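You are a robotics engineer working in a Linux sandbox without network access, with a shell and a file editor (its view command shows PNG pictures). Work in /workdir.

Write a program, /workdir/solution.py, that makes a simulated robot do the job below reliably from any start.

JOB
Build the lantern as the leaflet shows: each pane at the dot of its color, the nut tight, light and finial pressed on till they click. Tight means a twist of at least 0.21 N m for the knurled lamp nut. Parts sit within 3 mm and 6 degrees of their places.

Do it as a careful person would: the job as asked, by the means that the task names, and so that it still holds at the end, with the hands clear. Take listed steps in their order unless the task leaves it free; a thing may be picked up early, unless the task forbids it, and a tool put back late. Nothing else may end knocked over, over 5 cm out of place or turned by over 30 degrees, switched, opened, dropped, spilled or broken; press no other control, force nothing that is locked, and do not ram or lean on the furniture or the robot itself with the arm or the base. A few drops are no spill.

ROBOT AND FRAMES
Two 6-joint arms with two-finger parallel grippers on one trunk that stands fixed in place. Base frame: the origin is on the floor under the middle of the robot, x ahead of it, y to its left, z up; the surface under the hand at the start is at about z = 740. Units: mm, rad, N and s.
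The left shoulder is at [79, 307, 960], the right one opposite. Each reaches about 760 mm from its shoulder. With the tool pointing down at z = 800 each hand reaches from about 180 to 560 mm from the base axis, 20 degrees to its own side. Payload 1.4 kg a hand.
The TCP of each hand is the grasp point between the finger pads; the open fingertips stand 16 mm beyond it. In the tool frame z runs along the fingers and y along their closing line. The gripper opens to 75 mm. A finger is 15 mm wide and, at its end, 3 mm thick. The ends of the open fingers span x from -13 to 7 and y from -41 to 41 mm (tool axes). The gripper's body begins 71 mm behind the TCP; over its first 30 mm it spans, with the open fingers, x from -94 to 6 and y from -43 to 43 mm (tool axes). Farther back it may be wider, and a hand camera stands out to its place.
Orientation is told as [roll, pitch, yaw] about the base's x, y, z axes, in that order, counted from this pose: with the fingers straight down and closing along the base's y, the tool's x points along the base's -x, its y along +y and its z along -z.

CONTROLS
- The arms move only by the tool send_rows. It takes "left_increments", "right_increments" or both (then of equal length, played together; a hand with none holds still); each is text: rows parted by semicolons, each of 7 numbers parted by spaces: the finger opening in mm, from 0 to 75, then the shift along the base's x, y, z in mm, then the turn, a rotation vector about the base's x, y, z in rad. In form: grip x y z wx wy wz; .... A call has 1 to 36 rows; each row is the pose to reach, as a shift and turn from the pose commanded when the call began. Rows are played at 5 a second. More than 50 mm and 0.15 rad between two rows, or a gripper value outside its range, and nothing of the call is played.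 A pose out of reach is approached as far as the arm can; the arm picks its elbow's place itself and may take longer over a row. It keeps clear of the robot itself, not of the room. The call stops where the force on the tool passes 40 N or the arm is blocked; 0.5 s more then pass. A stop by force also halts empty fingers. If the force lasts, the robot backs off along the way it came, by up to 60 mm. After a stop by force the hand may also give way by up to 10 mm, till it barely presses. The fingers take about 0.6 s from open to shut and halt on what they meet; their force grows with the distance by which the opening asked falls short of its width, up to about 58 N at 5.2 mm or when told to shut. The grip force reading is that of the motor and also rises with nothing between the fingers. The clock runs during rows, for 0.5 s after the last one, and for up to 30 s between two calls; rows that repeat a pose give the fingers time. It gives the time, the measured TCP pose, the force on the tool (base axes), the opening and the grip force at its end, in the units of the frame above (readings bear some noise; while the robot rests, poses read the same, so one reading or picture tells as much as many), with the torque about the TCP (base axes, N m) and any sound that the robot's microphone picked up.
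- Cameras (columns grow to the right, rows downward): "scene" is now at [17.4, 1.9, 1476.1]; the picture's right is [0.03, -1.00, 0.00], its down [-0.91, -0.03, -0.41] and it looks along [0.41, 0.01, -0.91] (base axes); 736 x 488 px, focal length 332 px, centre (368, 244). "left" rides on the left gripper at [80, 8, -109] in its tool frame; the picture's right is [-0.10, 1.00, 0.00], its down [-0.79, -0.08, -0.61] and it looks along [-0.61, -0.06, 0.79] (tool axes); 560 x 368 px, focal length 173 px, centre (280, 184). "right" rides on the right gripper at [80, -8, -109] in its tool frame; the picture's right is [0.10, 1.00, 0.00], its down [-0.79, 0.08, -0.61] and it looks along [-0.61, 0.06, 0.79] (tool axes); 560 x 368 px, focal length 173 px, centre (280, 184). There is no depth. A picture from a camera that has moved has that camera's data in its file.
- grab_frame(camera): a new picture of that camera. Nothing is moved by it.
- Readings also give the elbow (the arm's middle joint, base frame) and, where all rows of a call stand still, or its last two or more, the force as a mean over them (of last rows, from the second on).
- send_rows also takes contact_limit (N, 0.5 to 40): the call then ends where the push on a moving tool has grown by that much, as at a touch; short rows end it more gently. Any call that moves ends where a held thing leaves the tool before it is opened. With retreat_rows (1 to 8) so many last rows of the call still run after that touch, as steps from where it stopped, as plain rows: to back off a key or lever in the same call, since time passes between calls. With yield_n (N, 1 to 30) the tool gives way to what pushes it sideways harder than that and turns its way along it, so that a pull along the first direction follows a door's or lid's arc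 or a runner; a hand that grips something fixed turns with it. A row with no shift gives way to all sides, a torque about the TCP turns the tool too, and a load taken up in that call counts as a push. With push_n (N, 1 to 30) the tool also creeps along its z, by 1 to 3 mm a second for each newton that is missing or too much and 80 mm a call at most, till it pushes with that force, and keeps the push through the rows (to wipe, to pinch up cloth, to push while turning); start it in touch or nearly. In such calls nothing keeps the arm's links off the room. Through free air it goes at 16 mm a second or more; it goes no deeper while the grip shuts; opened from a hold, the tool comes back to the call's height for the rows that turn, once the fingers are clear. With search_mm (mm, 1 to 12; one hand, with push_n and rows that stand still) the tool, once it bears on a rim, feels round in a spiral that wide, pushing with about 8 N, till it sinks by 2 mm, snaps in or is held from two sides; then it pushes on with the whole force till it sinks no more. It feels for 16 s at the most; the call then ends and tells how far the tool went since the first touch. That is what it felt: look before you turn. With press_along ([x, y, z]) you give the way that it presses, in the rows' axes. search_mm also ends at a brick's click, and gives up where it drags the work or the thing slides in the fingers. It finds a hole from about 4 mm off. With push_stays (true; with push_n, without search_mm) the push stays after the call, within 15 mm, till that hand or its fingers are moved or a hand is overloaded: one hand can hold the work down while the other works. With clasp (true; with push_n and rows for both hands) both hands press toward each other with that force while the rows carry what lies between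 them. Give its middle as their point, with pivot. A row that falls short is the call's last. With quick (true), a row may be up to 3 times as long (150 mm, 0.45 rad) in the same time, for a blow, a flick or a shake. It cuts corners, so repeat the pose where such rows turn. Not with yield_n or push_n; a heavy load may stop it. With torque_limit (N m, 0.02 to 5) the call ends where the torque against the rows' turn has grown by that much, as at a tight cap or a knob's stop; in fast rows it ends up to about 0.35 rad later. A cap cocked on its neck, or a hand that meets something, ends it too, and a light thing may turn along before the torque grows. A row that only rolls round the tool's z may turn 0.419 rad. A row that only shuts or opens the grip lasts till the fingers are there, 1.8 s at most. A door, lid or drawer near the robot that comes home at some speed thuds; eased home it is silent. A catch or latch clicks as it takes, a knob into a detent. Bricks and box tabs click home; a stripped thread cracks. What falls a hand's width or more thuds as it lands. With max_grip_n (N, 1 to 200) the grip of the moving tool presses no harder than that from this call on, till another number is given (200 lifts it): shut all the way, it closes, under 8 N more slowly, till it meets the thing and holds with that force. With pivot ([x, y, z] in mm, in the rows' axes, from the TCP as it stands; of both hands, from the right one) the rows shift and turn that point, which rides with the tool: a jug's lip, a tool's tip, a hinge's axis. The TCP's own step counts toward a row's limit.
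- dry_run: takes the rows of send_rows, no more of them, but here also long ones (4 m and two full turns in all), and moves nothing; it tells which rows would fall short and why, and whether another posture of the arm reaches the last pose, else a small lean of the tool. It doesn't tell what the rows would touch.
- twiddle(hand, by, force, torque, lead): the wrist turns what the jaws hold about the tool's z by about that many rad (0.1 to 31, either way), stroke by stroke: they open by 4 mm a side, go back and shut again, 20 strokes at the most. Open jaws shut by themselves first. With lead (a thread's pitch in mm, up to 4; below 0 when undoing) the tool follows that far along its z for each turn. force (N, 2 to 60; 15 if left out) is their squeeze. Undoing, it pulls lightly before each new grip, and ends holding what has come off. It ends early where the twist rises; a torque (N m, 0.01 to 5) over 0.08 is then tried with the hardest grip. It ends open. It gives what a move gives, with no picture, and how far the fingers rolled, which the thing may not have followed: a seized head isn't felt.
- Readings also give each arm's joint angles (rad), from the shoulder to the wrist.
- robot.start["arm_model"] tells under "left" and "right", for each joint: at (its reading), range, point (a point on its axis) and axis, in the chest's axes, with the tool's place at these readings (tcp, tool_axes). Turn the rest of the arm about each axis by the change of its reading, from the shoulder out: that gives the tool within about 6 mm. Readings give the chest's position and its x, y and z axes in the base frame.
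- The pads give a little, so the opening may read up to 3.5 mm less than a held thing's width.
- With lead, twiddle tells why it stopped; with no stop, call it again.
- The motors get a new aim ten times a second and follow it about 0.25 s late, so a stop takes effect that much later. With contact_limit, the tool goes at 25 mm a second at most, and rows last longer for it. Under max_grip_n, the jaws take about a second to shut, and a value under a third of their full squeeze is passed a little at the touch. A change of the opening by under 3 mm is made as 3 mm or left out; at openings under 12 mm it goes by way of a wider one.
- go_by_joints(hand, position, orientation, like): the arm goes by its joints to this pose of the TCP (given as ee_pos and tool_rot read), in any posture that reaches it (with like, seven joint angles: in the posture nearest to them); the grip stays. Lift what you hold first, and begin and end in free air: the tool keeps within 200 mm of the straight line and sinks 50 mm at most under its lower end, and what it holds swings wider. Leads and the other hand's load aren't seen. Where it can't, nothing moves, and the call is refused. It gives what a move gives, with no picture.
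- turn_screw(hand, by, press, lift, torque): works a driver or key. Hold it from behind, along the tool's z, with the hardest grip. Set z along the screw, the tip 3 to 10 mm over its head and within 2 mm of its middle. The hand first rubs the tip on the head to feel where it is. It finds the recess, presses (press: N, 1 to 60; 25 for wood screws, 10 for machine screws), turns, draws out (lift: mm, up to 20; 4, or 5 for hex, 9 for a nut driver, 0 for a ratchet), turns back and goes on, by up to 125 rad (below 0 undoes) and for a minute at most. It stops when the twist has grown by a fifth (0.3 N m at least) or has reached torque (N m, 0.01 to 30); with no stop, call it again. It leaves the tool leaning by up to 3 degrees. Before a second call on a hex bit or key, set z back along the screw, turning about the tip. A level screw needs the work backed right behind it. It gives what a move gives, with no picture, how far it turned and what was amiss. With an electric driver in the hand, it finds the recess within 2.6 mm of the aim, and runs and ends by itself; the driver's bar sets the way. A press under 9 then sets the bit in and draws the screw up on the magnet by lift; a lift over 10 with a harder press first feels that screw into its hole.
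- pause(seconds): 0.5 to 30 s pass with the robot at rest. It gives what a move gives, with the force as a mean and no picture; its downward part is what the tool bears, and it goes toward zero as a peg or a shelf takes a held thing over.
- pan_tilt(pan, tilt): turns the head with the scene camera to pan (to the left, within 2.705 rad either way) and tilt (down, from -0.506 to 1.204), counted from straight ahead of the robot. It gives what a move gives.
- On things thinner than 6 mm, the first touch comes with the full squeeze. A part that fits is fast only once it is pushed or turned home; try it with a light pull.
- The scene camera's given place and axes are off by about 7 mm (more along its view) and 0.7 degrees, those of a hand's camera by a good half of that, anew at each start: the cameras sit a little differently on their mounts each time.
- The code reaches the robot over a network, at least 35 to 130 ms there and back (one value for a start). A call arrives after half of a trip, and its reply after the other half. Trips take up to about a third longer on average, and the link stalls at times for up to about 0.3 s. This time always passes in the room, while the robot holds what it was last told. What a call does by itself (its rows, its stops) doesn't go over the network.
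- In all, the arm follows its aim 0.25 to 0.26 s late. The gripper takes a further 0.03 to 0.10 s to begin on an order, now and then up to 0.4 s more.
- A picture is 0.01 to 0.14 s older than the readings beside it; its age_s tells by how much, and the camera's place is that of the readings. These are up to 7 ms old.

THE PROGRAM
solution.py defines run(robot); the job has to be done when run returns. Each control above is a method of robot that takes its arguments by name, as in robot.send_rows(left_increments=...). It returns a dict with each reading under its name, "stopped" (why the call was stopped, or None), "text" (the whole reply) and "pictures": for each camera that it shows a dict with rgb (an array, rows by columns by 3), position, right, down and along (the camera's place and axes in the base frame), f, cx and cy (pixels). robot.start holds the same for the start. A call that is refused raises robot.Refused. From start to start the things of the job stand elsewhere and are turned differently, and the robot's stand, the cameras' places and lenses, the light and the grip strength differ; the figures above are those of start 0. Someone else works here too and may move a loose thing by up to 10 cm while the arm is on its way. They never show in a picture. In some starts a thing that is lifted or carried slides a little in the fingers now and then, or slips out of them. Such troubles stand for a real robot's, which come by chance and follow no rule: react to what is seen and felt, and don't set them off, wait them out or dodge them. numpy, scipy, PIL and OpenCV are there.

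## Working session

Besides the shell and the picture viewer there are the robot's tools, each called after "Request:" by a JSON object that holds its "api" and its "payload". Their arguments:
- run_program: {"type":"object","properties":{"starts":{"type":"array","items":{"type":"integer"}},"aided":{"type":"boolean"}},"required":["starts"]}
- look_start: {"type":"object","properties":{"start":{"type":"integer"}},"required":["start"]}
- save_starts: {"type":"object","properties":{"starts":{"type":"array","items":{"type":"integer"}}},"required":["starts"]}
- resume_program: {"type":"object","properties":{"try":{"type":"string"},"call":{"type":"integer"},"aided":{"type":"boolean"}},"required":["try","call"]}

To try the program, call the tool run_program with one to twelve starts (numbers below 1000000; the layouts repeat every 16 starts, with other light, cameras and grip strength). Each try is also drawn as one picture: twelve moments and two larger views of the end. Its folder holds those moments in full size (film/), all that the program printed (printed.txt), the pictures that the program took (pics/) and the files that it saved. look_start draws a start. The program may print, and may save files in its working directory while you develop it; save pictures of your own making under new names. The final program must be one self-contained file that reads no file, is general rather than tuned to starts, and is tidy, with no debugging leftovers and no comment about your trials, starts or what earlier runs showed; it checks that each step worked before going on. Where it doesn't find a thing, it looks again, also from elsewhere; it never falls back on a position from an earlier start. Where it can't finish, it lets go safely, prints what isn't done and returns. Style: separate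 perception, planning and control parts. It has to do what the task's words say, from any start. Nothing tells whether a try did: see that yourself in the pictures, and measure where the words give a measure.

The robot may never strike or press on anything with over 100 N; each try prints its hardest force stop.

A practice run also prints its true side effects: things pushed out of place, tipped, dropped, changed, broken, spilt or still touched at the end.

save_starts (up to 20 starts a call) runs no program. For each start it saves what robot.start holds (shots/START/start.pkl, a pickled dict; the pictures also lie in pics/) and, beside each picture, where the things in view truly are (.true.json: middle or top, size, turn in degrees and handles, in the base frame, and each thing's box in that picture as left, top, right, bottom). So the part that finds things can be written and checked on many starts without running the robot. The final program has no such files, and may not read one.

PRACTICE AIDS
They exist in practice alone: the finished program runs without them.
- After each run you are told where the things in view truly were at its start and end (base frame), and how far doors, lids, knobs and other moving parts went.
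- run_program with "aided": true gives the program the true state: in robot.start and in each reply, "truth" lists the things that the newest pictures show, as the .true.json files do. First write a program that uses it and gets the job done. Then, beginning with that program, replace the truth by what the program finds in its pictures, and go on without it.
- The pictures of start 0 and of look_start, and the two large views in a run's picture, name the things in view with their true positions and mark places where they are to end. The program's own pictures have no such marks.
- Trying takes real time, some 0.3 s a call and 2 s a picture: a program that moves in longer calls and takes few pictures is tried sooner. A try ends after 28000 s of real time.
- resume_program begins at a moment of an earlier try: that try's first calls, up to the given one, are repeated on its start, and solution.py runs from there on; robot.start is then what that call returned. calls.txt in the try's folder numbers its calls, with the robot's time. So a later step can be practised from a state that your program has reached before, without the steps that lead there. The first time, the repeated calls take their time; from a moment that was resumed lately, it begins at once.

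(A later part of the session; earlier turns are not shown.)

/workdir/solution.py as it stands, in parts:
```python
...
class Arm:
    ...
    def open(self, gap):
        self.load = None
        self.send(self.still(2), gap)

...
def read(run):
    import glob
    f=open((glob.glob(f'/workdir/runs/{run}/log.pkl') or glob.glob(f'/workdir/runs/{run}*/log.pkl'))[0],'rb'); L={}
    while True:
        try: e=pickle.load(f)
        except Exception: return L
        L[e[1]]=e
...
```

View /workdir/tmp/o.png

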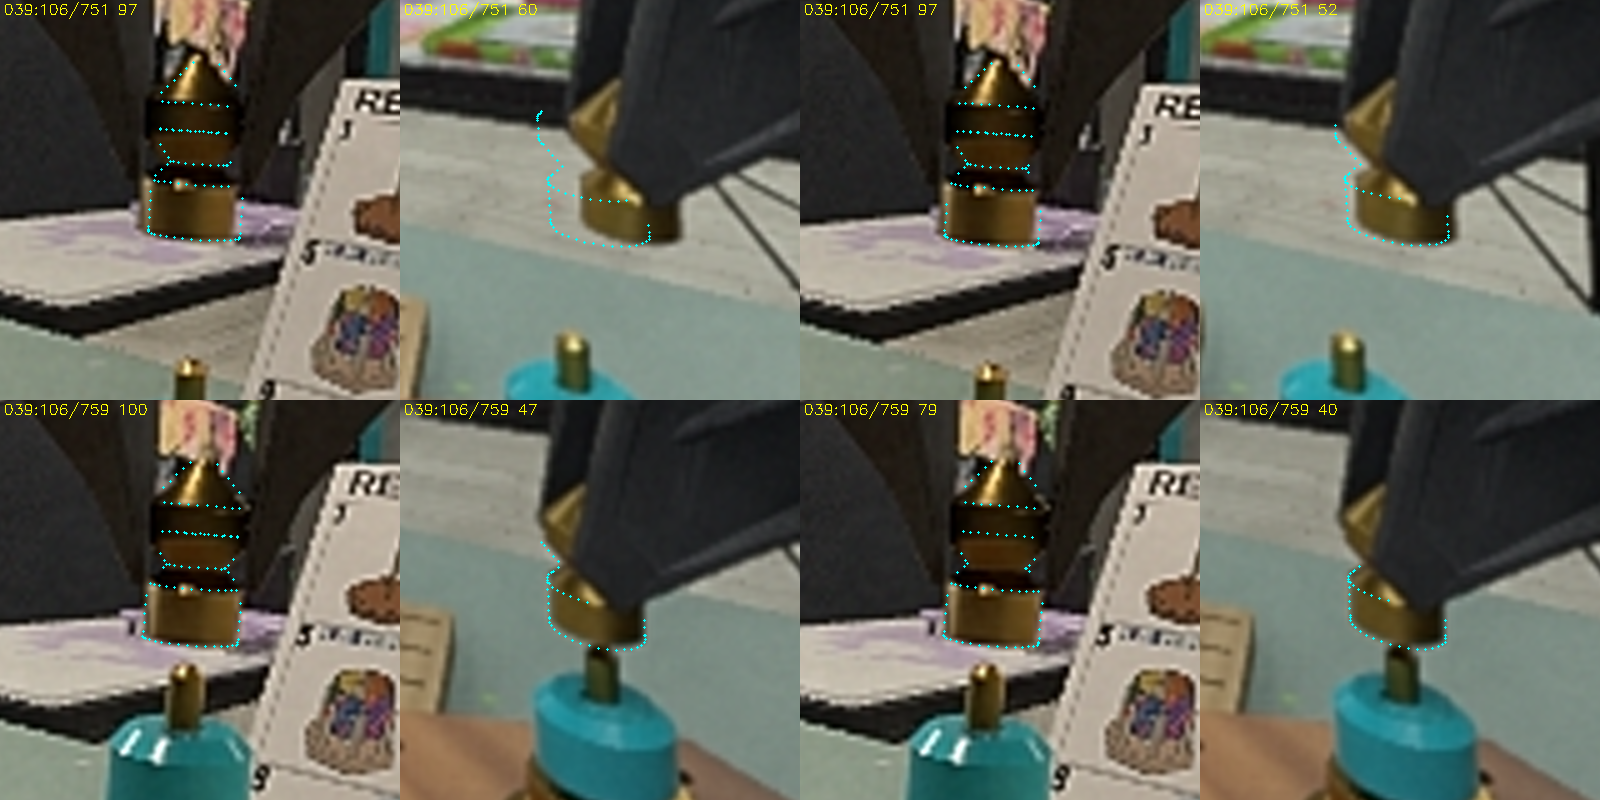

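```bash
cd /workdir; cat dev/build.py; cat dev/head.txt; cat dev/mall.sh; cat dev/smoke.py; python dev/build.py dev; dev/mall.sh n 15 10 2>&1 | tail -30
```

```text
"""build.py dev|final: one self-contained solution.py"""
import sys,glob,ast,re
src=''.join(open(f).read() for f in sorted(glob.glob('/workdir/dev/p[0-9]*.py')))
if sys.argv[1]=='final':
    lines=src.split('\n'); kill=set()
    for n in ast.walk(ast.parse(src)):
        if isinstance(n,ast.Expr) and isinstance(n.value,ast.Call) and getattr(n.value.func,'id','') in('note','dump','checkpoint'): kill|=set(range(n.lineno-1,n.end_lineno))
    src=open('/workdir/dev/head.txt').read()+'\n'.join(l for i,l in enumerate(lines) if i not in kill)
else:
    src="import os\nos.environ['OMP_NUM_THREADS']=os.environ['OPENBLAS_NUM_THREADS']='1'\nimport pickle,glob,time,sys,types\n_m=sys.modules['lib']=types.ModuleType('lib'); __name__='lib'\n"+src+open('/workdir/dev/rec.py').read()+open('/workdir/dev/x1.py').read().replace('rec.Recorder','Recorder')+open('/workdir/dev/'+(sys.argv[2] if len(sys.argv)>2 else 'devrun.py')).read()+'_m.__dict__.update(globals())\nfor _c in list(globals().values()):\n    if isinstance(_c,type) and issubclass(_c,tuple): _c.__module__="lib"\n'
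compile(src,'solution.py','exec'); open('/workdir/solution.py','w').write(src); print(len(src.split('\n')),'lines')
"""Builds the lantern: light, tube, six posts, six panes, roof, cap, nut, bead and finial, in the leaflet's order.

Perception fits models of the parts to the edges in the pictures. It finds the kit on the table, calibrates
both arms on the base, pairs each pane with the dot of its colour, and measures how a held part stands to its place.
Planning chooses the hand, the grip, the viewpoints and free routes, and regrips where one grip will not do.
Control lines each part up while the other hand's camera watches, lowers it gently, and checks that it is home.
After a trouble the hand draws back, what got lost is looked for, and the step is tried again.
"""

#!/bin/bash
# mall.sh mode layouts...
cd /workdir; m=$1; shift
printf '%s\n' "$@" | timeout 575 xargs -P 2 -n 1 python dev/mrun.py $m 2>&1 | sort -n | cut -c1-${W:-500}
import sys,os,runpy; sys.path.insert(0,'/workdir/dev')
os.environ['OMP_NUM_THREADS']=os.environ['OPENBLAS_NUM_THREADS']='1'
from lib import *
exec(compile(open('/workdir/dev/mock.py').read(),'/workdir/dev/mock.py','exec'))
d='/workdir/mruns/smoke'; os.makedirs(d,exist_ok=True); os.chdir(d)
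for f in glob.glob('*.pkl'): os.remove(f)
m=Mock(int(sys.argv[1]),0); runpy.run_path('/workdir/solution.py')['run'](m); print(m.verdict())
if os.path.exists('trace.txt'): os.system('grep -A12 Traceback trace.txt | head -30')
2760 lines
10 missing [] tq 0.31 clock 980 cpu 82 calls 504 pics 206 problems 3 ['collision right -1.5 thing 7 [ 193. -349.  756.]', 'collision right -1.8 thing 1 [ 193. -348.  756.]', 'collision right -1.4 thing 8 [358. -92. 898.]'] wall 107 ['the lantern is built']
15 missing [] tq 0.30 clock 962 cpu 75 calls 505 pics 204 problems 1 ['collision left -1.6 thing 1 [410. -26. 883.]'] wall 100 ['the lantern is built']
```

```bash
cd /workdir; cat dev/p1_geom.py dev/p2_arm.py
```

```text
import collections
import functools
import itertools
import math

import cv2
import numpy as np
from scipy.sparse.csgraph import dijkstra
from scipy.spatial import ConvexHull
from scipy.spatial.distance import cdist
from scipy.spatial.transform import Rotation

cv2.setNumThreads(1)


# =============================================================================
# Geometry. Poses are 4x4 matrices; lengths are mm, angles rad.
# =============================================================================

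UP = np.array([0.0, 0.0, 1.0])
DEG = math.pi / 180


def rotation(vector):
    return cv2.Rodrigues(np.asarray(vector, float).reshape(3, 1))[0]


def rotation_vector(matrix):
    return Rotation.from_matrix(matrix[:3, :3]).as_rotvec()


def frame(position=(0, 0, 0), turn=(0, 0, 0)):
    """A pose from a position and either a rotation vector or a matrix."""
    turn = np.asarray(turn, float)
    pose = np.eye(4)
    pose[:3, :3] = turn if turn.ndim == 2 else rotation(turn)
    pose[:3, 3] = position
    return pose


def upright(position, yaw=0.0):
    return frame(position, (0, 0, yaw))


def inverse(pose):
    return np.linalg.inv(pose)


def apply(pose, points):
    return np.asarray(points, float) @ pose[:3, :3].T + pose[:3, 3]


def shifted(pose, shift):
    return frame(pose[:3, 3] + shift, pose[:3, :3])


def nudged(pose, step):
    """The pose shifted and turned about its origin, both in the outer axes."""
    return frame(pose[:3, 3] + step[:3], rotation(step[3:6]) @ pose[:3, :3])


def turned_about(pose, point, turn):
    spin = rotation(turn)
    return frame(point - spin @ point, spin) @ pose


def difference(target, pose):
    """The step that nudges pose onto target."""
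    return np.r_[target[:3, 3] - pose[:3, 3], rotation_vector(target[:3, :3] @ pose[:3, :3].T)]


def straight_line(start, end, spacing=5.0):
    """Poses from start to end, both included."""
    step = difference(end, start)
    count = math.ceil(max(length(step[:3]), 150 * length(step[3:]), 1e-6) / spacing)
    return np.array([nudged(start, step * k / count) for k in range(count + 1)])


def unit(vector):
    vector = np.asarray(vector, float)
    return vector / np.maximum(np.linalg.norm(vector, axis=-1, keepdims=True), 1e-9)


def length(vector):
    return float(np.linalg.norm(vector))


def heading(angle):
    return np.array([math.cos(angle), math.sin(angle), 0.0])


def azimuth(vector):
    return math.atan2(vector[1], vector[0])


def wrap(angle, period=2 * math.pi):
    return (angle + period / 2) % period - period / 2


def yaw_of(pose):
    return azimuth(pose[:3, 0])


def lean_of(pose):
    return math.acos(np.clip(pose[2, 2], -1, 1))


def regular_polygon(radius, sides, phase=0.0, centre=(0, 0)):
    angles = phase + np.arange(sides) * 2 * math.pi / sides
    return np.c_[np.cos(angles), np.sin(angles)] * radius + centre[:2]


def at_height(outline, z):
    return np.c_[outline, np.full(len(outline), float(z))]


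def nearest_rotation(matrix):
    u, _, vt = np.linalg.svd(matrix)
    return u @ vt


class Shape:
    """A rigid thing: convex solids that hide and collide, and edges that show in pictures."""

    def __init__(self):
        self.points = np.zeros((0, 3))
        self.tangents = np.zeros((0, 3))
        self.rounded = np.zeros(0, bool)
        self.planes = np.zeros((0, 4))
        self.solids = []
        self.hulls = []
        self.cones = []

    def line(self, a, b, spacing=3.0):
        a, b = np.asarray(a, float), np.asarray(b, float)
        count = max(1, round(length(b - a) / spacing) - 1)
        along = np.arange(1, count + 1)[:, None] / (count + 1)
        return self._edge(a + along * (b - a), np.tile(unit(b - a), (count, 1)))

    def loop(self, corners, spacing=3.0):
        for a, b in zip(corners, np.roll(corners, -1, axis=0)):
            self.line(a, b, spacing)
        return self

    def circle(self, centre, radius, spacing=3.0, rounded=False):
        ring = at_height(regular_polygon(1.0, max(12, round(2 * math.pi * radius / spacing))), 0)
        return self._edge(ring * radius + centre, np.cross(UP, ring), rounded)

    def solid(self, corners):
        self.solids.append(len(self.planes))
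        self.planes = np.vstack([self.planes, np.unique(ConvexHull(corners).equations.round(5), axis=0)])
        self.hulls.append(corners)
        return self

    def box(self, low, high):
        return self.solid(np.array(list(itertools.product(*zip(low, high))), float))

    def prism(self, outline, low, high, spacing=None):
        """An upright convex prism; its edges are used only if they are given a spacing."""
        bottom, top = at_height(outline, low), at_height(outline, high)
        if spacing:
            self.loop(bottom, spacing).loop(top, spacing)
            for a, b in zip(bottom, top):
                self.line(a, b, spacing)
        return self.solid(np.vstack([bottom, top]))

    def lathe(self, profile, spacing=3.0, rounded=False):
        """A body of revolution about z, from (radius, height) pairs going upward; rounded rims show only as contours."""
        for (r0, z0), (r1, z1) in zip(profile, profile[1:]):
            if z1 > z0:
                self.cones.append((r0, z0, r1, z1, spacing))
                self.solid(np.vstack([at_height(regular_polygon(r, 16), z) for r, z in ((r0, z0), (r1, z1))]))
        for radius, z in profile[1:-1] if rounded else profile:
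            self.circle(UP * z, radius, spacing, rounded)
        return self

    def _edge(self, points, tangents, rounded=False):
        self.points = np.vstack([self.points, points])
        self.tangents = np.vstack([self.tangents, tangents])
        self.rounded = np.r_[self.rounded, np.full(len(points), rounded)]
        return self

    def edges_from(self, eye):
        """Points and tangents of the edges and contours seen from eye (own axes)."""
        points, tangents, (x, y, z) = [self.points], [self.tangents], eye
        for r0, z0, r1, z1, spacing in self.cones:
            cosine = (r0 + (r1 - r0) * (z - z0) / (z1 - z0)) / max(math.hypot(x, y), 1e-6)
            if abs(cosine) < 0.98:
                count = max(1, round(math.hypot(r1 - r0, z1 - z0) / spacing))
                along = (np.arange(count)[:, None] + 0.5) / count
                for side in (-1, 1):
                    out = heading(math.atan2(y, x) + side * math.acos(cosine))
                    a, b = out * r0 + UP * z0, out * r1 + UP * z1
                    points.append(a + along * (b - a))
                    tangents.append(np.tile(unit(b - a), (count, 1)))
        probes = np.vstack([self.points + 2.0 * unit(self.points - eye) * self.rounded[:, None], *points[1:]])
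        seen = ~self.hides(probes, eye, -0.1)
        return np.vstack(points)[seen], np.vstack(tangents)[seen]

    def hides(self, points, eye, margin):
        """Which points lie behind or inside the solids, grown by margin, as seen from eye."""
        if not self.solids or not len(points):
            return np.zeros(len(points), bool)
        start = (self.planes[:, :3] @ points.T + self.planes[:, 3:] - margin).astype(np.float32)
        change = (self.planes @ np.r_[eye, 1.0] - margin).astype(np.float32)[:, None] - start
        crossing = -start / np.where(change == 0, np.float32(1e-9), change)
        enter = np.maximum.reduceat(np.where(change < 0, crossing, 0), self.solids)
        leave = np.minimum.reduceat(np.where(change >= 0, crossing, 1), self.solids)
        return (np.maximum(enter, 0) < np.minimum(leave, 1)).any(axis=0)

    def clearance(self, points):
        """A lower bound of each point's distance from the solids."""
        return np.maximum.reduceat(self.planes[:, :3] @ points.T + self.planes[:, 3:], self.solids).min(axis=0)

    def corners(self):
        return np.vstack(self.hulls)

    def bounds(self):
        return self.corners.min(axis=0), self.corners.max(axis=0)

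    def middle(self):
        return np.mean(self.bounds, axis=0)

    def radius(self):
        return float(np.linalg.norm(self.corners - self.middle, axis=1).max())

    def inner(self):
        """Some points well inside the shape."""
        points = np.random.default_rng(0).uniform(*self.bounds, (1500, 3))
        return points[self.clearance(points) < -1][:36]

    def balls(self):
        """Balls (x, y, z, radius) that roughly fill the shape."""
        axes = [np.linspace(low + 2, high - 2, math.ceil((high - low) / 14) + 1) for low, high in zip(*self.bounds)]
        grid = np.unique(np.array(list(itertools.product(*axes))), axis=0)
        grid = grid[self.clearance(grid) < 3]
        return np.c_[grid, np.full(len(grid), 3.0)]


# =============================================================================
# Model of the robot. Its joints are turn, shoulder, elbow, wrist pitch, wrist yaw and roll.
# =============================================================================

SIDES = {"left": 1, "right": -1}
TOOL_DOWN = np.diag([-1.0, 1.0, -1.0])


def tool_pose(position, yaw=0.0, tilt=0.0):
    """The tool with its closing line level, pointing down and tilted toward the heading yaw."""
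    return frame(position, rotation(UP * yaw) @ rotation((0, -tilt, 0)) @ TOOL_DOWN)


class Linkage:
    """Closed-form kinematics of one arm; every method takes stacks of poses or joints."""

    SHOULDER_OUT, UPPER, FORE, WRIST = 20.0, 264.0, (-60.0, 245.0), 74.0
    WRIST_TO_TCP = np.array([44.0, 0.0, 166.4])
    LOW = np.array([-2.55, -1.536, 0.035, -1.536, -1.536, -2.059])
    HIGH = np.array([2.55, 2.059, 3.054, 1.536, 1.536, 2.059])
    GUARD = np.array([(x, side * y, z, radius) for side in (-1, 1) for x, y, z, radius in (
        (0, 40, 14, 20), (-74, 46, -58, 27), (-8, 46, -58, 27), (-90, 40, -86, 12), (92, 0, -122, 20), (-44, 0, -166, 40))])

    def __init__(self, side, chest):
        self.root = np.asarray(chest, float) + (60.0, 300.0 * side, 0.0)

    def joints(self, poses, offsets=0.0):
        """Joint angles, and how far (rad) they are from the nearest limit; below 0 out of reach."""
        axes = poses[..., :3, :3]
        wrist = poses[..., :3, 3] - axes @ self.WRIST_TO_TCP - self.root
        turn = np.arctan2(wrist[..., 1], wrist[..., 0])
        out = np.stack([np.cos(turn), np.sin(turn), np.zeros_like(turn)], axis=-1)
        along = axes[..., 2]
        pitch = np.arctan2((along * out).sum(axis=-1), along[..., 2])
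        pitch = np.where(pitch < -0.5, pitch + 2 * math.pi, pitch)
        yaw = np.arcsin(np.clip(np.cross(out, along)[..., 2], -1, 1))
        across = out * np.cos(pitch)[..., None] - UP * np.sin(pitch)[..., None]
        roll = np.arctan2(-(across * axes[..., 1]).sum(axis=-1), (across * axes[..., 0]).sum(axis=-1))
        u = np.hypot(wrist[..., 0], wrist[..., 1]) - self.SHOULDER_OUT - self.WRIST * np.sin(pitch)
        z = wrist[..., 2] - self.WRIST * np.cos(pitch)
        fore = math.hypot(*self.FORE)
        cosine = (u * u + z * z - self.UPPER ** 2 - fore ** 2) / (2 * self.UPPER * fore)
        bend = np.arccos(np.clip(cosine, -1, 1))
        shoulder = np.arctan2(u, z) - np.arctan2(fore * np.sin(bend), self.UPPER + fore * np.cos(bend))
        elbow = bend - math.atan2(*self.FORE)
        angles = np.stack([turn, shoulder, elbow, pitch - shoulder - elbow, yaw, roll], axis=-1) - offsets
        margin = np.minimum(angles - self.LOW, self.HIGH - angles).min(axis=-1)
        return angles, np.minimum(margin, np.minimum(bend - 0.3, (1 - cosine) * 4))

    def chain(self, angles):
        """The tool's pose, and each joint's axis and a point on it."""
        turn, shoulder, elbow, wrist, yaw, roll = np.moveaxis(np.asarray(angles, float), -1, 0)[..., None]
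        out = np.concatenate([np.cos(turn), np.sin(turn), np.zeros_like(turn)], axis=-1)
        side = np.cross(UP, out)

        def pitched(angle):
            return out * np.cos(angle) - UP * np.sin(angle), out * np.sin(angle) + UP * np.cos(angle)

        points = [self.root + 0 * out, self.root + self.SHOULDER_OUT * out]
        points.append(points[-1] + self.UPPER * pitched(shoulder)[1])
        across, along = pitched(shoulder + elbow)
        points.append(points[-1] + self.FORE[0] * across + self.FORE[1] * along)
        across, along = pitched(shoulder + elbow + wrist)
        points += [points[-1] + self.WRIST * along] * 2
        z = along * np.cos(yaw) + side * np.sin(yaw)
        x = across * np.cos(roll) + np.cross(z, across) * np.sin(roll)
        poses = np.zeros(x.shape[:-1] + (4, 4))
        poses[..., :3, :3] = np.stack([x, np.cross(z, x), z], axis=-1)
        poses[..., :3, 3] = points[-1] + poses[..., :3, :3] @ self.WRIST_TO_TCP
        poses[..., 3, 3] = 1
        return poses, np.stack([UP + 0 * out, side, side, side, -across, z], axis=-2), np.stack(points, axis=-2)

    def body_clearance(self, angles):
        """How far the hand is from where the robot stops it for the sake of its own stand and shoulders."""
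        tools = self.chain(np.atleast_2d(angles))[0]
        x, y, z = np.moveaxis(self.GUARD[:, :3] @ tools[:, :3, :3].transpose(0, 2, 1) + tools[:, None, :3, 3], -1, 0)
        stand = np.stack([x - 153, np.abs(y) - 430, z - 860])
        shoulder = np.stack([np.hypot(x - 60, np.abs(y) - 300) - 55, z - 1010])
        return (np.minimum(*(np.linalg.norm(np.maximum(beyond, 0), axis=0) for beyond in (stand, shoulder)))
                - self.GUARD[:, 3]).min(axis=1)


class Calibration:
    """Where hand and camera truly are, given the readings; learnt from sightings of the base.

    Its values are six joint offsets, six joints' give under the arm's weight (rad per N m),
    the error of the camera's mount and the error of the arm's root.
    """

    MOUNTS = {1: frame((80, 7.7, -108.6), (-0.49664, -0.54734, 1.6017)),
              -1: frame((80, -7.7, -108.6), (-0.53356, -0.48354, 1.41522))}
    GIVE = np.array([0.0, 0.03, 0.06, 0.35, 0.7, 0.3]) * DEG
    SPREAD = np.r_[np.array([0.6, 0.6, 0.6, 2.5, 2.5, 2.5, 0.01, 0.03, 0.04, 0.15, 0.2, 0.2]) * DEG,
                   2.2, 2.2, 4.0, 0.004, 0.004, 0.004, 15, 15, 10, 0.01, 0.012, 0.015]
    NOISE = np.array([0.5, 0.5, 0.5, 0.002, 0.002, 0.002])

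    def __init__(self, side, chest):
        self.side, self.linkage = side, Linkage(side, chest)
        self.values = np.zeros(len(self.SPREAD))
        self.whitening = np.diag(1 / self.SPREAD)
        self.expected = self.values.copy()
        self.sightings = []

    def mount(self, values=None):
        values = self.values if values is None else values
        return self.MOUNTS[self.side] @ frame(values[12:15], values[15:18])

    def _root(self, values):
        return shifted(turned_about(np.eye(4), self.linkage.root, values[21:24]), values[18:21])

    def _weight_torques(self, angles):
        tool, axes, points = self.linkage.chain(angles)
        gripper = tool[..., :3, 3] + tool[..., :3, :3] @ (-40.0, 0.0, -95.0)
        centres = np.concatenate([(points[..., :5, :] + points[..., 1:, :]) / 2, gripper[..., None, :]], axis=-2)
        weights = np.triu(np.tile([0.0, 1.4, 1.0, 0.45, 0.4, 0.7], (6, 1))) * 9.81e-3
        levers = weights @ centres - weights.sum(axis=1)[:, None] * points
        return (axes * np.cross(UP, levers)).sum(axis=-1)

    def chain(self, angles, values=None):
        """The true pose of the tool and places of the joints at these joint readings."""
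        values = self.values if values is None else values
        bent = angles + values[:6] + (self.GIVE + values[6:12]) * self._weight_torques(angles)
        tool, _, points = self.linkage.chain(bent)
        root = self._root(values)
        return root @ tool, apply(root, points)

    def tool(self, angles):
        return self.chain(angles)[0]

    def joints(self, poses):
        """The joint readings that bring the tool to these true poses, and their margins."""
        angles, margin = self.linkage.joints(inverse(self._root(self.values)) @ poses, self.values[:6])
        return angles - (self.GIVE + self.values[6:12]) * self._weight_torques(angles), margin

    def set_mount(self, values, covariance):
        floor = np.diag([0.3, 0.3, 0.5, 0.002, 0.002, 0.002]) ** 2
        self.values[12:18] = self.expected[12:18] = values
        self.whitening[12:18, 12:18] = np.linalg.cholesky(np.linalg.inv(covariance + floor)).T

    def learn(self, angles, seen, true):
        """Take in that a thing at the pose true was seen at the pose seen in the camera."""
        self.sightings.append((angles, inverse(seen), true))
        angles, back, true = (np.array(column) for column in zip(*self.sightings))

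        def misses(values):
            error = np.linalg.inv(true) @ self.chain(angles, values)[0] @ self.mount(values) @ np.linalg.inv(back)
            return np.c_[error[:, :3, 3], Rotation.from_matrix(error[:, :3, :3]).as_rotvec()] / self.NOISE

        for _ in range(2):
            miss = misses(self.values)
            weights = 1 / np.sqrt(1 + (miss ** 2).sum(axis=1, keepdims=True) / 30)
            slopes = np.column_stack([((misses(self.values + step) - miss) * weights).ravel() / step.max()
                                      for step in np.diag(self.SPREAD * 1e-3)])
            wanted = np.r_[-(miss * weights).ravel(), self.whitening @ (self.expected - self.values)]
            self.values += np.linalg.lstsq(np.vstack([slopes, self.whitening]) * self.SPREAD, wanted,
                                           rcond=None)[0] * self.SPREAD


class Hand:
    """The gripper's form in the tool's axes."""

    OPEN = 75.0
    PINCH = np.array([0.0, 0.0, 10.0])
    LEVELS = np.array([16, 8, 0, -10, -25, -40, -53])
    THICKNESS = {-1: np.array([2.4, 3.9, 5.3, 7.0, 13.1, 19.4, 24.8]),
                 1: np.array([2.2, 3.9, 5.5, 7.6, 14.4, 21.4, 25.6])}
    NEAR_EDGE = {-1: 6.0 + (16 - LEVELS) * 0.0014, 1: 6.0 - (16 - LEVELS) * 0.027}
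    FAR_EDGE = np.array([-6.6, -13.0, -19.8, -27.7, -39.9, -52.0, -63.0])
    HEEL = ((-41, -29), (-51, -36), (-61, -42), (-71, -48), (-80, -51), (-89, -53), (-89, -64))

    @classmethod
    def _fingers(cls, side, gap):
        """For each finger, three of its edges from the tip upward."""
        for finger in (-1, 1):
            way = finger * side
            back = np.c_[cls.NEAR_EDGE[finger], way * (gap / 2 + cls.THICKNESS[finger]), cls.LEVELS]
            face = np.c_[cls.NEAR_EDGE[finger], np.full(7, way * gap / 2), cls.LEVELS]
            far = np.c_[cls.FAR_EDGE, way * (gap / 2 + np.maximum(0, -cls.LEVELS) * 0.04), cls.LEVELS]
            yield back, face, far

    @classmethod
    def outline(cls, side, gap):
        """The fingers' edges as the hand's own camera sees them."""
        shape = Shape()
        for back, face, far in cls._fingers(side, gap):
            for edge in (back, far[:5]):
                for a, b in zip(edge, edge[1:]):
                    shape.line(a, b, 2.0)
            shape.line(face[0], back[0], 0.6)
        return shape

    @classmethod
    @functools.lru_cache(maxsize=64)
    def shape(cls, side, gap):
        """Solids that hide things."""
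        shape = Shape()
        for edges, levels in itertools.product(cls._fingers(side, gap), ([0, 3], [3, 6])):
            shape.solid(np.vstack([edge[levels] for edge in edges]))
        for way in (-1, 1):
            shape.solid(np.array([(x, way * (gap / 2 + out), z) for x, z in (*cls.HEEL, (-50, -53)) for out in (1, 11)]))
        reach = max(43.0, gap / 2 + 27)
        shape.box((-76, -reach, -72), (9, reach, -53)).box((-94, -45, -101), (7, 45, -71))
        return shape.prism(regular_polygon(33, 12, centre=(-44, 0)), -200, -101)

    @classmethod
    @functools.lru_cache(maxsize=64)
    def balls(cls, gap):
        """Balls (x, y, z, radius) that fill the hand."""
        balls = []
        for z, count in ((14.5, 3), (8, 3), (0, 4), (-9, 4), (-19, 4), (-31, 4), (-45, 3), (-60, 3)):
            radius = np.interp(-z, -cls.LEVELS, cls.THICKNESS[1]) / 2 + 0.5
            for x in np.linspace(7 - radius, np.interp(-z, -cls.LEVELS, cls.FAR_EDGE) + radius, count):
                balls += [(x, way * (gap / 2 + radius - 0.5), z, radius) for way in (-1, 1)]
        balls += [(x, way * (gap / 2 + 6), z, 6) for x, z in cls.HEEL for way in (-1, 1)]
        balls += [(x, y, -64, 12) for x in (-62, -34, -5) for y in (-32, -11, 11, 32)]
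        balls += [(x, y, -85, 17) for x in (-80, -56, -32, -8) for y in (-30, -10, 10, 30)]
        balls += [(-44, 0, z, 35) for z in (-115, -140)]
        balls += [(x, y, z, 8) for x, z in ((-70, -59), (-88, -77)) for y in (-38, -24, -10, 0, 10, 24, 38)]
        balls += [(-68, way * (gap / 2 + out), -62, 12) for way in (-1, 1) for out in (4, 20)]
        balls += [(x, 0, -122, 12) for x in (5, 25, 45, 65)] + [(84, y, -116, 14) for y in (-9, 9)]
        return np.array(balls, float)
```

```bash
cd /workdir; cat dev/p5b_find.py
```

```text
# =============================================================================
# Perception, part 3: finding things anywhere on the table.
# =============================================================================

def table_grid(spacing, low=(150, -620), high=(760, 505)):
    return np.array([(x, y, TABLE) for x in np.arange(low[0], high[0], spacing)
                     for y in np.arange(low[1], high[1], spacing)])


def ramp(values, low, high):
    return np.clip((values - low) / (high - low), 0, 1)


class Colours:
    """A view's pixels by colour, told from the colour of the bare table."""

    def __init__(self, view):
        logs = np.log(cv2.GaussianBlur(view.rgb.astype(np.float32), (0, 0), 0.7) + 8)
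        tints = np.dstack([logs[..., 0] - logs[..., 1], logs[..., 2] - logs[..., 1], logs[..., 1]])
        local = apply(inverse(view.pose), table_grid(12, (220, -400), (600, 400)))
        local = local[~view.blocked(local)]
        if len(local) > 20:
            samples = view.sample(tints, view.pixels(local))
            samples = samples[samples[:, 0] <= np.percentile(samples[:, 0], 50)]
            tints -= np.median(samples, axis=0)
        self.tints = tints[..., :2]
        red, blue, bright = np.moveaxis(tints, -1, 0)
        vivid = np.hypot(red, blue)
        grey = ramp(red + 0.5 * blue, 0.04, 0.11) * ramp(-vivid, -0.3, -0.22)
        self.maps = {"warm": ramp(red - 0.6 * blue, 0.2, 0.38) * ramp(-red, -0.9, -0.7),
                     "teal": ramp(-red, 0.25, 0.55) * ramp(blue, -0.15, 0.0),
                     "pale": grey,
                     "vivid": ramp(vivid, 0.16, 0.3)}
        self.bare = (vivid < 0.07) & (bright > -1.0)
        self.table = self._table_top()

    def _table_top(self):
        _, labels, sizes, _ = cv2.connectedComponentsWithStats(
            cv2.erode(self.bare.astype(np.uint8), np.ones((7, 7), np.uint8)))
        wide = np.flatnonzero(sizes[1:, cv2.CC_STAT_AREA] > 600) + 1
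        mask = np.zeros(labels.shape, np.uint8)
        if len(wide):
            cv2.fillConvexPoly(mask, cv2.convexHull(cv2.findNonZero(np.isin(labels, wide).astype(np.uint8))), 1)
        return cv2.dilate(mask, np.ones((7, 7), np.uint8)).astype(np.float32)


def silhouette(view, things, blockers=()):
    """A mask of the pixels that these things cover."""
    mask = np.zeros(view.rgb.shape[:2], np.uint8)
    back = inverse(view.pose)
    for shape, in_camera in [(thing.shape, back @ thing.pose) for thing in things] + [b[:2] for b in blockers]:
        for hull in shape.hulls:
            local = apply(in_camera, hull)
            ahead, behind = local[local[:, 2] > 10], local[local[:, 2] <= 10][:, None]
            if len(ahead):
                cuts = ahead + (behind - ahead) * (ahead[:, 2:] - 10) / (ahead - behind)[..., 2:]
                corners = (8 * view.pixels(np.vstack([ahead, *cuts]))).astype(np.int32)
                cv2.fillConvexPoly(mask, cv2.convexHull(corners), 1, shift=3)
    return mask


def grown(mask, pixels):
    return cv2.dilate(mask, cv2.getStructuringElement(cv2.MORPH_ELLIPSE, (2 * pixels + 1,) * 2))


def explained(view, things):
    """The pixels that are off the table, or show one of these things or the robot's hands."""
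    return (grown(silhouette(view, things, view.blockers), 2) > 0) | (view.colours.table == 0)


def patches(view, kind, things, points):
    """Which points lie by an unexplained patch of this kind's colour."""
    colour = (view.colours.maps[LOOKS[kind][0]] > 0.5) & ~explained(view, things)
    patch = grown(cv2.erode(colour.astype(np.uint8), np.ones((3, 3), np.uint8)), 7).astype(np.float32)
    return (view.sample(patch, view.project(points)) > 0.5) & ~view.blocked(apply(inverse(view.pose), points))


def overlap(view, group, colour, known):
    """How well (0 to 1) the group's silhouette matches a patch of its colour, where nothing else is known."""
    mask = silhouette(view, group)
    about = grown(mask, int(np.clip(math.sqrt(mask.sum()) / 4, 3, 10))) - mask
    inside, about = (mask > 0) & ~known, (about > 0) & ~known
    return float(colour[inside].sum() / (0.8 * inside.sum() + 0.2 * mask.sum() + colour[about].sum() + 1))


def proposals(view, colour, known, group, rest, period, count):
    """The places and turns on the table at which the group would best cover a patch of its colour."""
    shape = group[0].shape
    inner = np.vstack([apply(inverse(group[0].pose) @ thing.pose, thing.shape.inner[:24 if thing is group[0] else 4])
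                       for thing in group])
    probes = np.vstack([inner, shape.middle + (inner - shape.middle) * np.clip(1 + 35 / shape.radius, 1.6, 2.6)])
    spots = table_grid(np.clip(shape.radius / 4, 4, 16))
    spots = spots[view.inside(view.project(spots), 0) & (apply(inverse(view.pose), spots)[:, 2] > 30)]
    near = grown(colour * ~known, 2 if shape.radius < 40 else 20)
    spots = spots[(view.sample(view.colours.table, view.project(spots)) > 0.5)
                  & (view.sample(near, view.project(spots + UP * apply(rest, shape.middle)[2])) > 0.5)]
    if not len(spots):
        return []
    layers = np.dstack([colour * ~known, ~known]).astype(np.float32)
    layers[[0, -1]] = layers[:, [0, -1]] = 0
    yaws = np.arange(0, max(period, 1), 30 if shape.radius < 30 else 12) * DEG
    merits, chosen = [], []
    for yaw in yaws:
        found = view.sample(layers, view.project(spots[:, None] + apply(upright((0, 0, 0), yaw) @ rest, probes)))
        inside, outside = (part.mean(axis=1) for part in np.split(found, 2, axis=1))
        merits.append(inside[:, 0] / (0.7 * inside[:, 1] + 0.3) - 0.6 * outside[:, 0] / (0.7 * outside[:, 1] + 0.3))
    merits = np.array(merits)
    while len(chosen) < count and merits.max() > 0.25:
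        turn, spot = np.unravel_index(merits.argmax(), merits.shape)
        chosen.append(upright(spots[spot], yaws[turn]) @ rest)
        alike = np.abs(wrap(yaws - yaws[turn], max(period, 1) * DEG)) < (20 if shape.radius > 30 else 40) * DEG
        merits[np.ix_(alike, np.linalg.norm(spots - spots[spot], axis=1) < min(1.5 * shape.radius, 35))] = 0
    return chosen


Find = collections.namedtuple("Find", "score pose")


def search(view, group, things, rests, count=6):
    """Where on the table the view shows the group, best first; things are those already known.

    Of the turns that look alike, the one nearest to the group's former turn is taken.
    """
    radius = group[0].shape.radius
    colour = view.colours.maps[LOOKS[group[0].kind][0]]
    known, finds = explained(view, things), []
    for rest, period in rests:
        rest = upright((0, 0, 0), yaw_of(group[0].pose) - period * DEG / 2) @ rest
        for pose in proposals(view, colour, known, group, rest, period, count):
            copies, about = moved(group, things, pose @ inverse(group[0].pose))
            motion, fit = locate([view], copies, about, np.clip(radius / 4, 6, 24),
                                 (period > 0) * 16 * DEG, (4, 4, 3, 0.01, 0.01, 0.1))
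            match = overlap(view, moved(copies, [], motion)[0], colour, known)
            finds.append(Find(fit.quality(prior=8) * match, levelled(motion, pose) @ pose))
    return sorted(finds, key=lambda find: -find.score)


def weigh(finds, thing):
    """The finds, best first, with half the weight of the thing's hints from earlier views added; they become hints in turn."""
    def alike(a, b):
        apart = length(apply(a.pose, thing.shape.middle) - apply(b.pose, thing.shape.middle))
        return apart < 15 and (b.score < 0 or a.pose[:3, 2] @ b.pose[:3, 2] > 0.5)

    finds = [find for k, find in enumerate(finds) if not any(alike(find, better) for better in finds[:k])]
    weighed = [Find(find.score + 0.5 * sum(hint.score for hint in thing.hints if alike(find, hint)), find.pose)
               for find in finds]
    thing.hints += [find for find in finds if find.score > 0.17]
    return sorted(weighed, key=lambda find: -find.score)


def levelled(motion, pose):
    """The part of a motion of something at pose that keeps it on the table."""
    end = (motion @ pose)[:3, 3]
    return turned_about(frame((*(end - pose[:3, 3])[:2], 0)), end, UP * rotation_vector(motion)[2])


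def find_leaflet(view):
    """The pose at which the leaflet's border best has card inside and bare table outside."""
    def border(inset):
        foot = [(0.5 * inset, y, 0.86 * inset) for y in np.linspace(-190, 190, 10)]
        return np.array(foot + [(0.5 * up, side * (210 - inset), 0.86 * up) for side in (-1, 1) for up in (20, 50, 80)])

    spots = table_grid(8, (450, -350), (800, 350))
    card, bare = view.colours.maps["pale"], view.colours.bare.astype(np.float32)
    best = Find(-1.0, None)
    for yaw in np.arange(-40, 41, 2.5) * DEG:
        inside, outside = (view.project(spots[:, None] + apply(upright((0, 0, 0), yaw), border(k))) for k in (9, -9))
        merits = (view.sample(card, inside) * view.sample(bare, outside)).mean(axis=1)
        if merits.max() > best.score:
            best = Find(merits.max(), upright(spots[merits.argmax()], yaw))
    return best.pose


def shows(view, points, things):
    """Which points the view has a free sight of."""
    return ~view.blocked(apply(inverse(view.pose), points)) & ~hidden_by(things, points, view.pose[:3, 3])


def hue_of(views, points, things):
    """The hue (rad) of the most vivid of these points, over the views that show them."""
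    tints = np.vstack([view.sample(view.colours.tints, view.project(points[shows(view, points, things)])) for view in views])
    vivid = np.linalg.norm(tints, axis=1)
    return azimuth(tints[vivid >= np.median(vivid)].mean(axis=0)) if len(tints) else np.nan


def dot_hues(views, base, things):
    patch = at_height(regular_polygon(2.0, 6), 1.0)
    return np.array([hue_of(views, apply(base.pose, patch + heading(k * 60 * DEG) * DOT_RING), things) for k in range(6)])


def pane_hues(views, panes, things):
    sheet = np.array([(x, 0, z) for x in range(-22, 23, 4) for z in range(58, 93, 4)], float)
    return np.array([hue_of(views, apply(pane.pose, sheet), [thing for thing in things if thing is not pane])
                     for pane in panes])


def match_hues(first, second):
    """For each of the first hues its partner among the second, and by how much the next best pairing is worse."""
    misses = np.nan_to_num(wrap(first[:, None] - second) ** 2)
    orders = np.array(list(itertools.permutations(range(len(second)))))
    costs = misses[np.arange(len(first)), orders].sum(axis=1)
    return orders[costs.argmin()], np.sort(costs)[1] - costs.min()
```

```bash
cd /workdir; python dev/build.py final; cat > dev/lint.py <<'EOF'
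import ast,re,collections
src=open('/workdir/solution.py').read(); t=ast.parse(src)
words=collections.Counter(re.findall(r'[A-Za-z_]\w*',src))
for n in ast.walk(t):
    if isinstance(n,(ast.FunctionDef,ast.ClassDef)) and words[n.name]<2: print('unused def',n.name)
    if isinstance(n,ast.Name) and isinstance(n.ctx,ast.Store) and words[n.id]<2: print('unused name',n.id,n.lineno)
    if isinstance(n,ast.FunctionDef):
        st={x.id for x in ast.walk(n) if isinstance(x,ast.Name) and isinstance(x.ctx,ast.Store)}|{a.arg for a in n.args.args}
        ld={x.id for x in ast.walk(n) if isinstance(x,ast.Name) and isinstance(x.ctx,ast.Load)}
        if st-ld-{'_','self','cls'}: print('unused local',n.name,st-ld-{'_','self','cls'})
stores={x.attr for x in ast.walk(t) if isinstance(x,ast.Attribute) and isinstance(x.ctx,ast.Store)}
loads={x.attr for x in ast.walk(t) if isinstance(x,ast.Attribute) and isinstance(x.ctx,ast.Load)}
print('attrs never read',stores-loads)
L=[len(l) for l in src.split('\n')]; print({k:sum(x>k for x in L) for k in (120,125,130,135)})
for i,l in enumerate(src.split('\n')):
    if len(l)>130: print(i+1,len(l),l.strip()[:100])
print(re.findall(r'\b(note|dump|checkpoint|brief|open\(|truth|pickle)\b',src))
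EOF
python dev/lint.py; python -m pyflakes solution.py 2>&1 | head; cat dev/devrun.py
```

```text
2644 lines
unused def on_plane
attrs never read set()
{120: 40, 125: 11, 130: 3, 135: 2}
1913 132 rows, margin = self.model.joints(np.array([shifted(self.pose, -UP * drop) for drop in np.unique(drop
2102 141 if self.mover.try_go({arm: tool}) or self.mover.try_go({self.world.other(arm): rest_pose(self.world.
2453 139 nut.pose = shifted(nut.pose, UP * 0.5 * (fit_seated([view], nut, things, np.outer((-1, -0.5, 0, 0.5,
['open(', 'note', 'open(', 'open(', 'open(']
python3.13: No module named pyflakes
def run(robot):
    robot=begin(robot); job=Job(robot)
    try: job.prepare(); job.build()
    except Exception: note(traceback.format_exc())
    job.finish(); note('END',job.link.readings.get('clock'))
```

```bash
cd /workdir; grep -n "on_plane\|\.rays(" dev/*.py | cut -c1-120; for f in dev/p[0-9]*.py; do awk -v f=$f 'length>120 && $1 !~ /^note\(/ {print f":"NR": "$0}' $f; done
```

```text
dev/p3_vision.py:46:    def on_plane(self, pixels, z):
dev/p3_vision.py:47:        rays = self.rays(pixels)
dev/p1_geom.py:168:         """A body of revolution about z, from (radius, height) pairs going upward; rounded rims show only as contours."""
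dev/p2_arm.py:24:         (0, 40, 14, 20), (-74, 46, -58, 27), (-8, 46, -58, 27), (-90, 40, -86, 12), (92, 0, -122, 20), (-44, 0, -166, 40))])
dev/p2_arm.py:202:             shape.solid(np.array([(x, way * (gap / 2 + out), z) for x, z in (*cls.HEEL, (-50, -53)) for out in (1, 11)]))
dev/p3_vision.py:29:         """Brightness and two opponent colours, scaled so that edges are as steep in dim or soft pictures as in others."""
dev/p3_vision.py:31:         fine, coarse = (np.hypot(*np.gradient(layer)) for layer in (image[..., 0], cv2.GaussianBlur(image[..., 0], (0, 0), 1.5)))
dev/p3_vision.py:107:         (cosine, sine), (x, y) = np.moveaxis(self.strength[pixels[..., 1], pixels[..., 0]], -1, 0), np.moveaxis(normals, -1, 0)
dev/p5_see.py:78:     return fit_edges([outline], lambda step: [inverse(view.pose @ frame(step[:3], step[3:]))], Calibration.SPREAD[12:18],
dev/p5_see.py:89:     fit = fit_edges([Outline(view, *moved([thing], things, guess))], lambda step: [back @ nudged(pose, step) @ inverse(pose)],
dev/p5_see.py:171:     return likeliest([shifted(pose, ray * depth) for depth in depths[:1 if count == 1 else None]], 0.006 * np.abs(depths))
dev/p5b_find.py:141:     """The finds, best first, with half the weight of the thing's hints from earlier views added; they become hints in turn."""
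dev/p5b_find.py:183:     tints = np.vstack([view.sample(view.colours.tints, view.project(points[shows(view, points, things)])) for view in views])
dev/p5b_find.py:190:     return np.array([hue_of(views, apply(base.pose, patch + heading(k * 60 * DEG) * DOT_RING), things) for k in range(6)])
dev/p6_plan.py:51:         return np.min([thing.shape.clearance(apply(inverse(thing.pose), points)) for thing in self.standing(ignore)], axis=0)
dev/p6_plan.py:80:             room = np.minimum(room, [(cdist(pose, points[near]) - sizes[near] - radii[:, None]).min() for pose in centres])
dev/p6_plan.py:128:         return np.c_[world.room(arm, angles, gap, arm.carried, others=others), (centres[..., 2] - radii).min(axis=1) - TABLE]
dev/p6_plan.py:184:         if gaps[np.clip(rows + (-2, -1, 0, 1), 0, len(gaps) - 1), np.clip(rows - delay, 0, gaps.shape[1] - 1)].min() >= needed:
dev/p6_plan.py:283:     """The best way, if it costs less than limit, to take a part as in one of the picks and set it down as in the puts."""
dev/p6_plan.py:328:         options.append((cheapest_move([pick for thing in fitting for pick in picks[thing]], puts, place), place, puts, fitting))
dev/p6_plan.py:334:                 takes = reaches(world, thing, thing.pose, lift_for(thing), grips_of(thing.kind, True)) if rough else picks[thing]
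dev/p6_plan.py:337:             best = staged_move(world, picks[thing], table, reaches(world, thing, stage.pose, stage.entry + 25), stage, best)
dev/p6_plan.py:342:     """The first of two moves that bring a part to its place by way of one of the stages, if they beat the best so far."""
dev/p6_plan.py:349:             first = cheapest_move(picks, reaches(world, thing, stage.pose, stage.entry + 25, grips), stage, best.cost - 1.5)
dev/p6_plan.py:433:     swept = arm_balls(arm, arm.model.joints(column(tool, max(place.entry + 25, HOVER), 40))[0], arm.gap + 20, arm.carried)
dev/p6_plan.py:451:     for back, up, aside, tilt in ((60, 236, 0, 25), (40, 226, -50, 25), (40, 226, 50, 25), (0, 226, 0, 45), (130, 216, 0, 5),
dev/p7_control.py:33:         """Play each arm's rows of grip and joint angles, as steps from its present pose; tells whether a limit ended it."""
dev/p7_control.py:91:         return frame(self.reading("ee_pos"), Rotation.from_euler("xyz", self.reading("tool_rot")).as_matrix() @ TOOL_DOWN)
dev/p7_control.py:143:         progress = np.r_[0, np.cumsum(np.maximum(np.linalg.norm(steps[:, :3], axis=1) * 5 / speed, turns / 0.135) + 1e-9)]
dev/p7_control.py:181:             rows, margin = self.model.joints(np.array([shifted(self.pose, -UP * drop) for drop in np.unique(drops.clip(0, depth))]))
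dev/p7_control.py:210:         """Push down with each force in turn for as long as the tool sinks, till the link has heard more than so many clicks."""
dev/p8_skills.py:121:                 if len(tools) and self.world.room(arm, arm.model.joints(tools[0])[0], Hand.OPEN, others=World.NOBODY) > 20:
dev/p8_skills.py:158:                 if self.mover.try_go({arm: tool}) or self.mover.try_go({self.world.other(arm): rest_pose(self.world.other(arm)), arm: tool}):
dev/p8_skills.py:201:         chance = np.ones(len(SPOTS)) if near is None else 0.003 + np.exp(-((SPOTS - near)[:, :2] ** 2).sum(axis=1) / 90 ** 2)
dev/p8_skills.py:258:             if locate([view], *moved(group, things, half_turn), radius, turn, spread)[1].quality() > fit.quality() + 0.08:
dev/p8_skills.py:368:             views[1].blockers.append((Hand.shape(arm.side, round(arm.gap)), inverse(views[1].pose) @ views[0].tool, 2.0))
dev/p8_skills.py:434:         return move.place.carrier and -self.PAST < offset[2] < move.place.safe and lean_of(move.arm.load_pose) < 14 * DEG \
dev/p8_skills.py:529:         nut.pose = shifted(nut.pose, UP * 0.5 * (fit_seated([view], nut, things, np.outer((-1, -0.5, 0, 0.5, 1), UP))[0] - nut.pose)[2, 3])
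dev/p9_job.py:80:                  'from', self.move.thing.pose[:3, 3], 'to', self.move.place.pose[:3, 3], 'stage' * (self.move.place is not self.move.aim), 'clock', self.link.readings.get('clock'))
dev/p9_job.py:98:                     and (thing.pose - thing.place.pose)[2, 3] < thing.place.safe and (move := plan_press(world, thing)).arm:
dev/p9_job.py:100:         wanted = [place for place in wanted if any(thing.dot == place.dot and (thing.place is place or world.is_free(place))
dev/p9_job.py:131:             spots = [apply(place.pose, thing.shape.middle) for place in table_places(self.world, thing, arm.pose[:3, 3])]
dev/p9_job.py:132:             if any(self.mover.try_go({arm: tool_pose(spot + UP * 130, azimuth(spot - root), 15 * DEG)}) for spot in spots):
```

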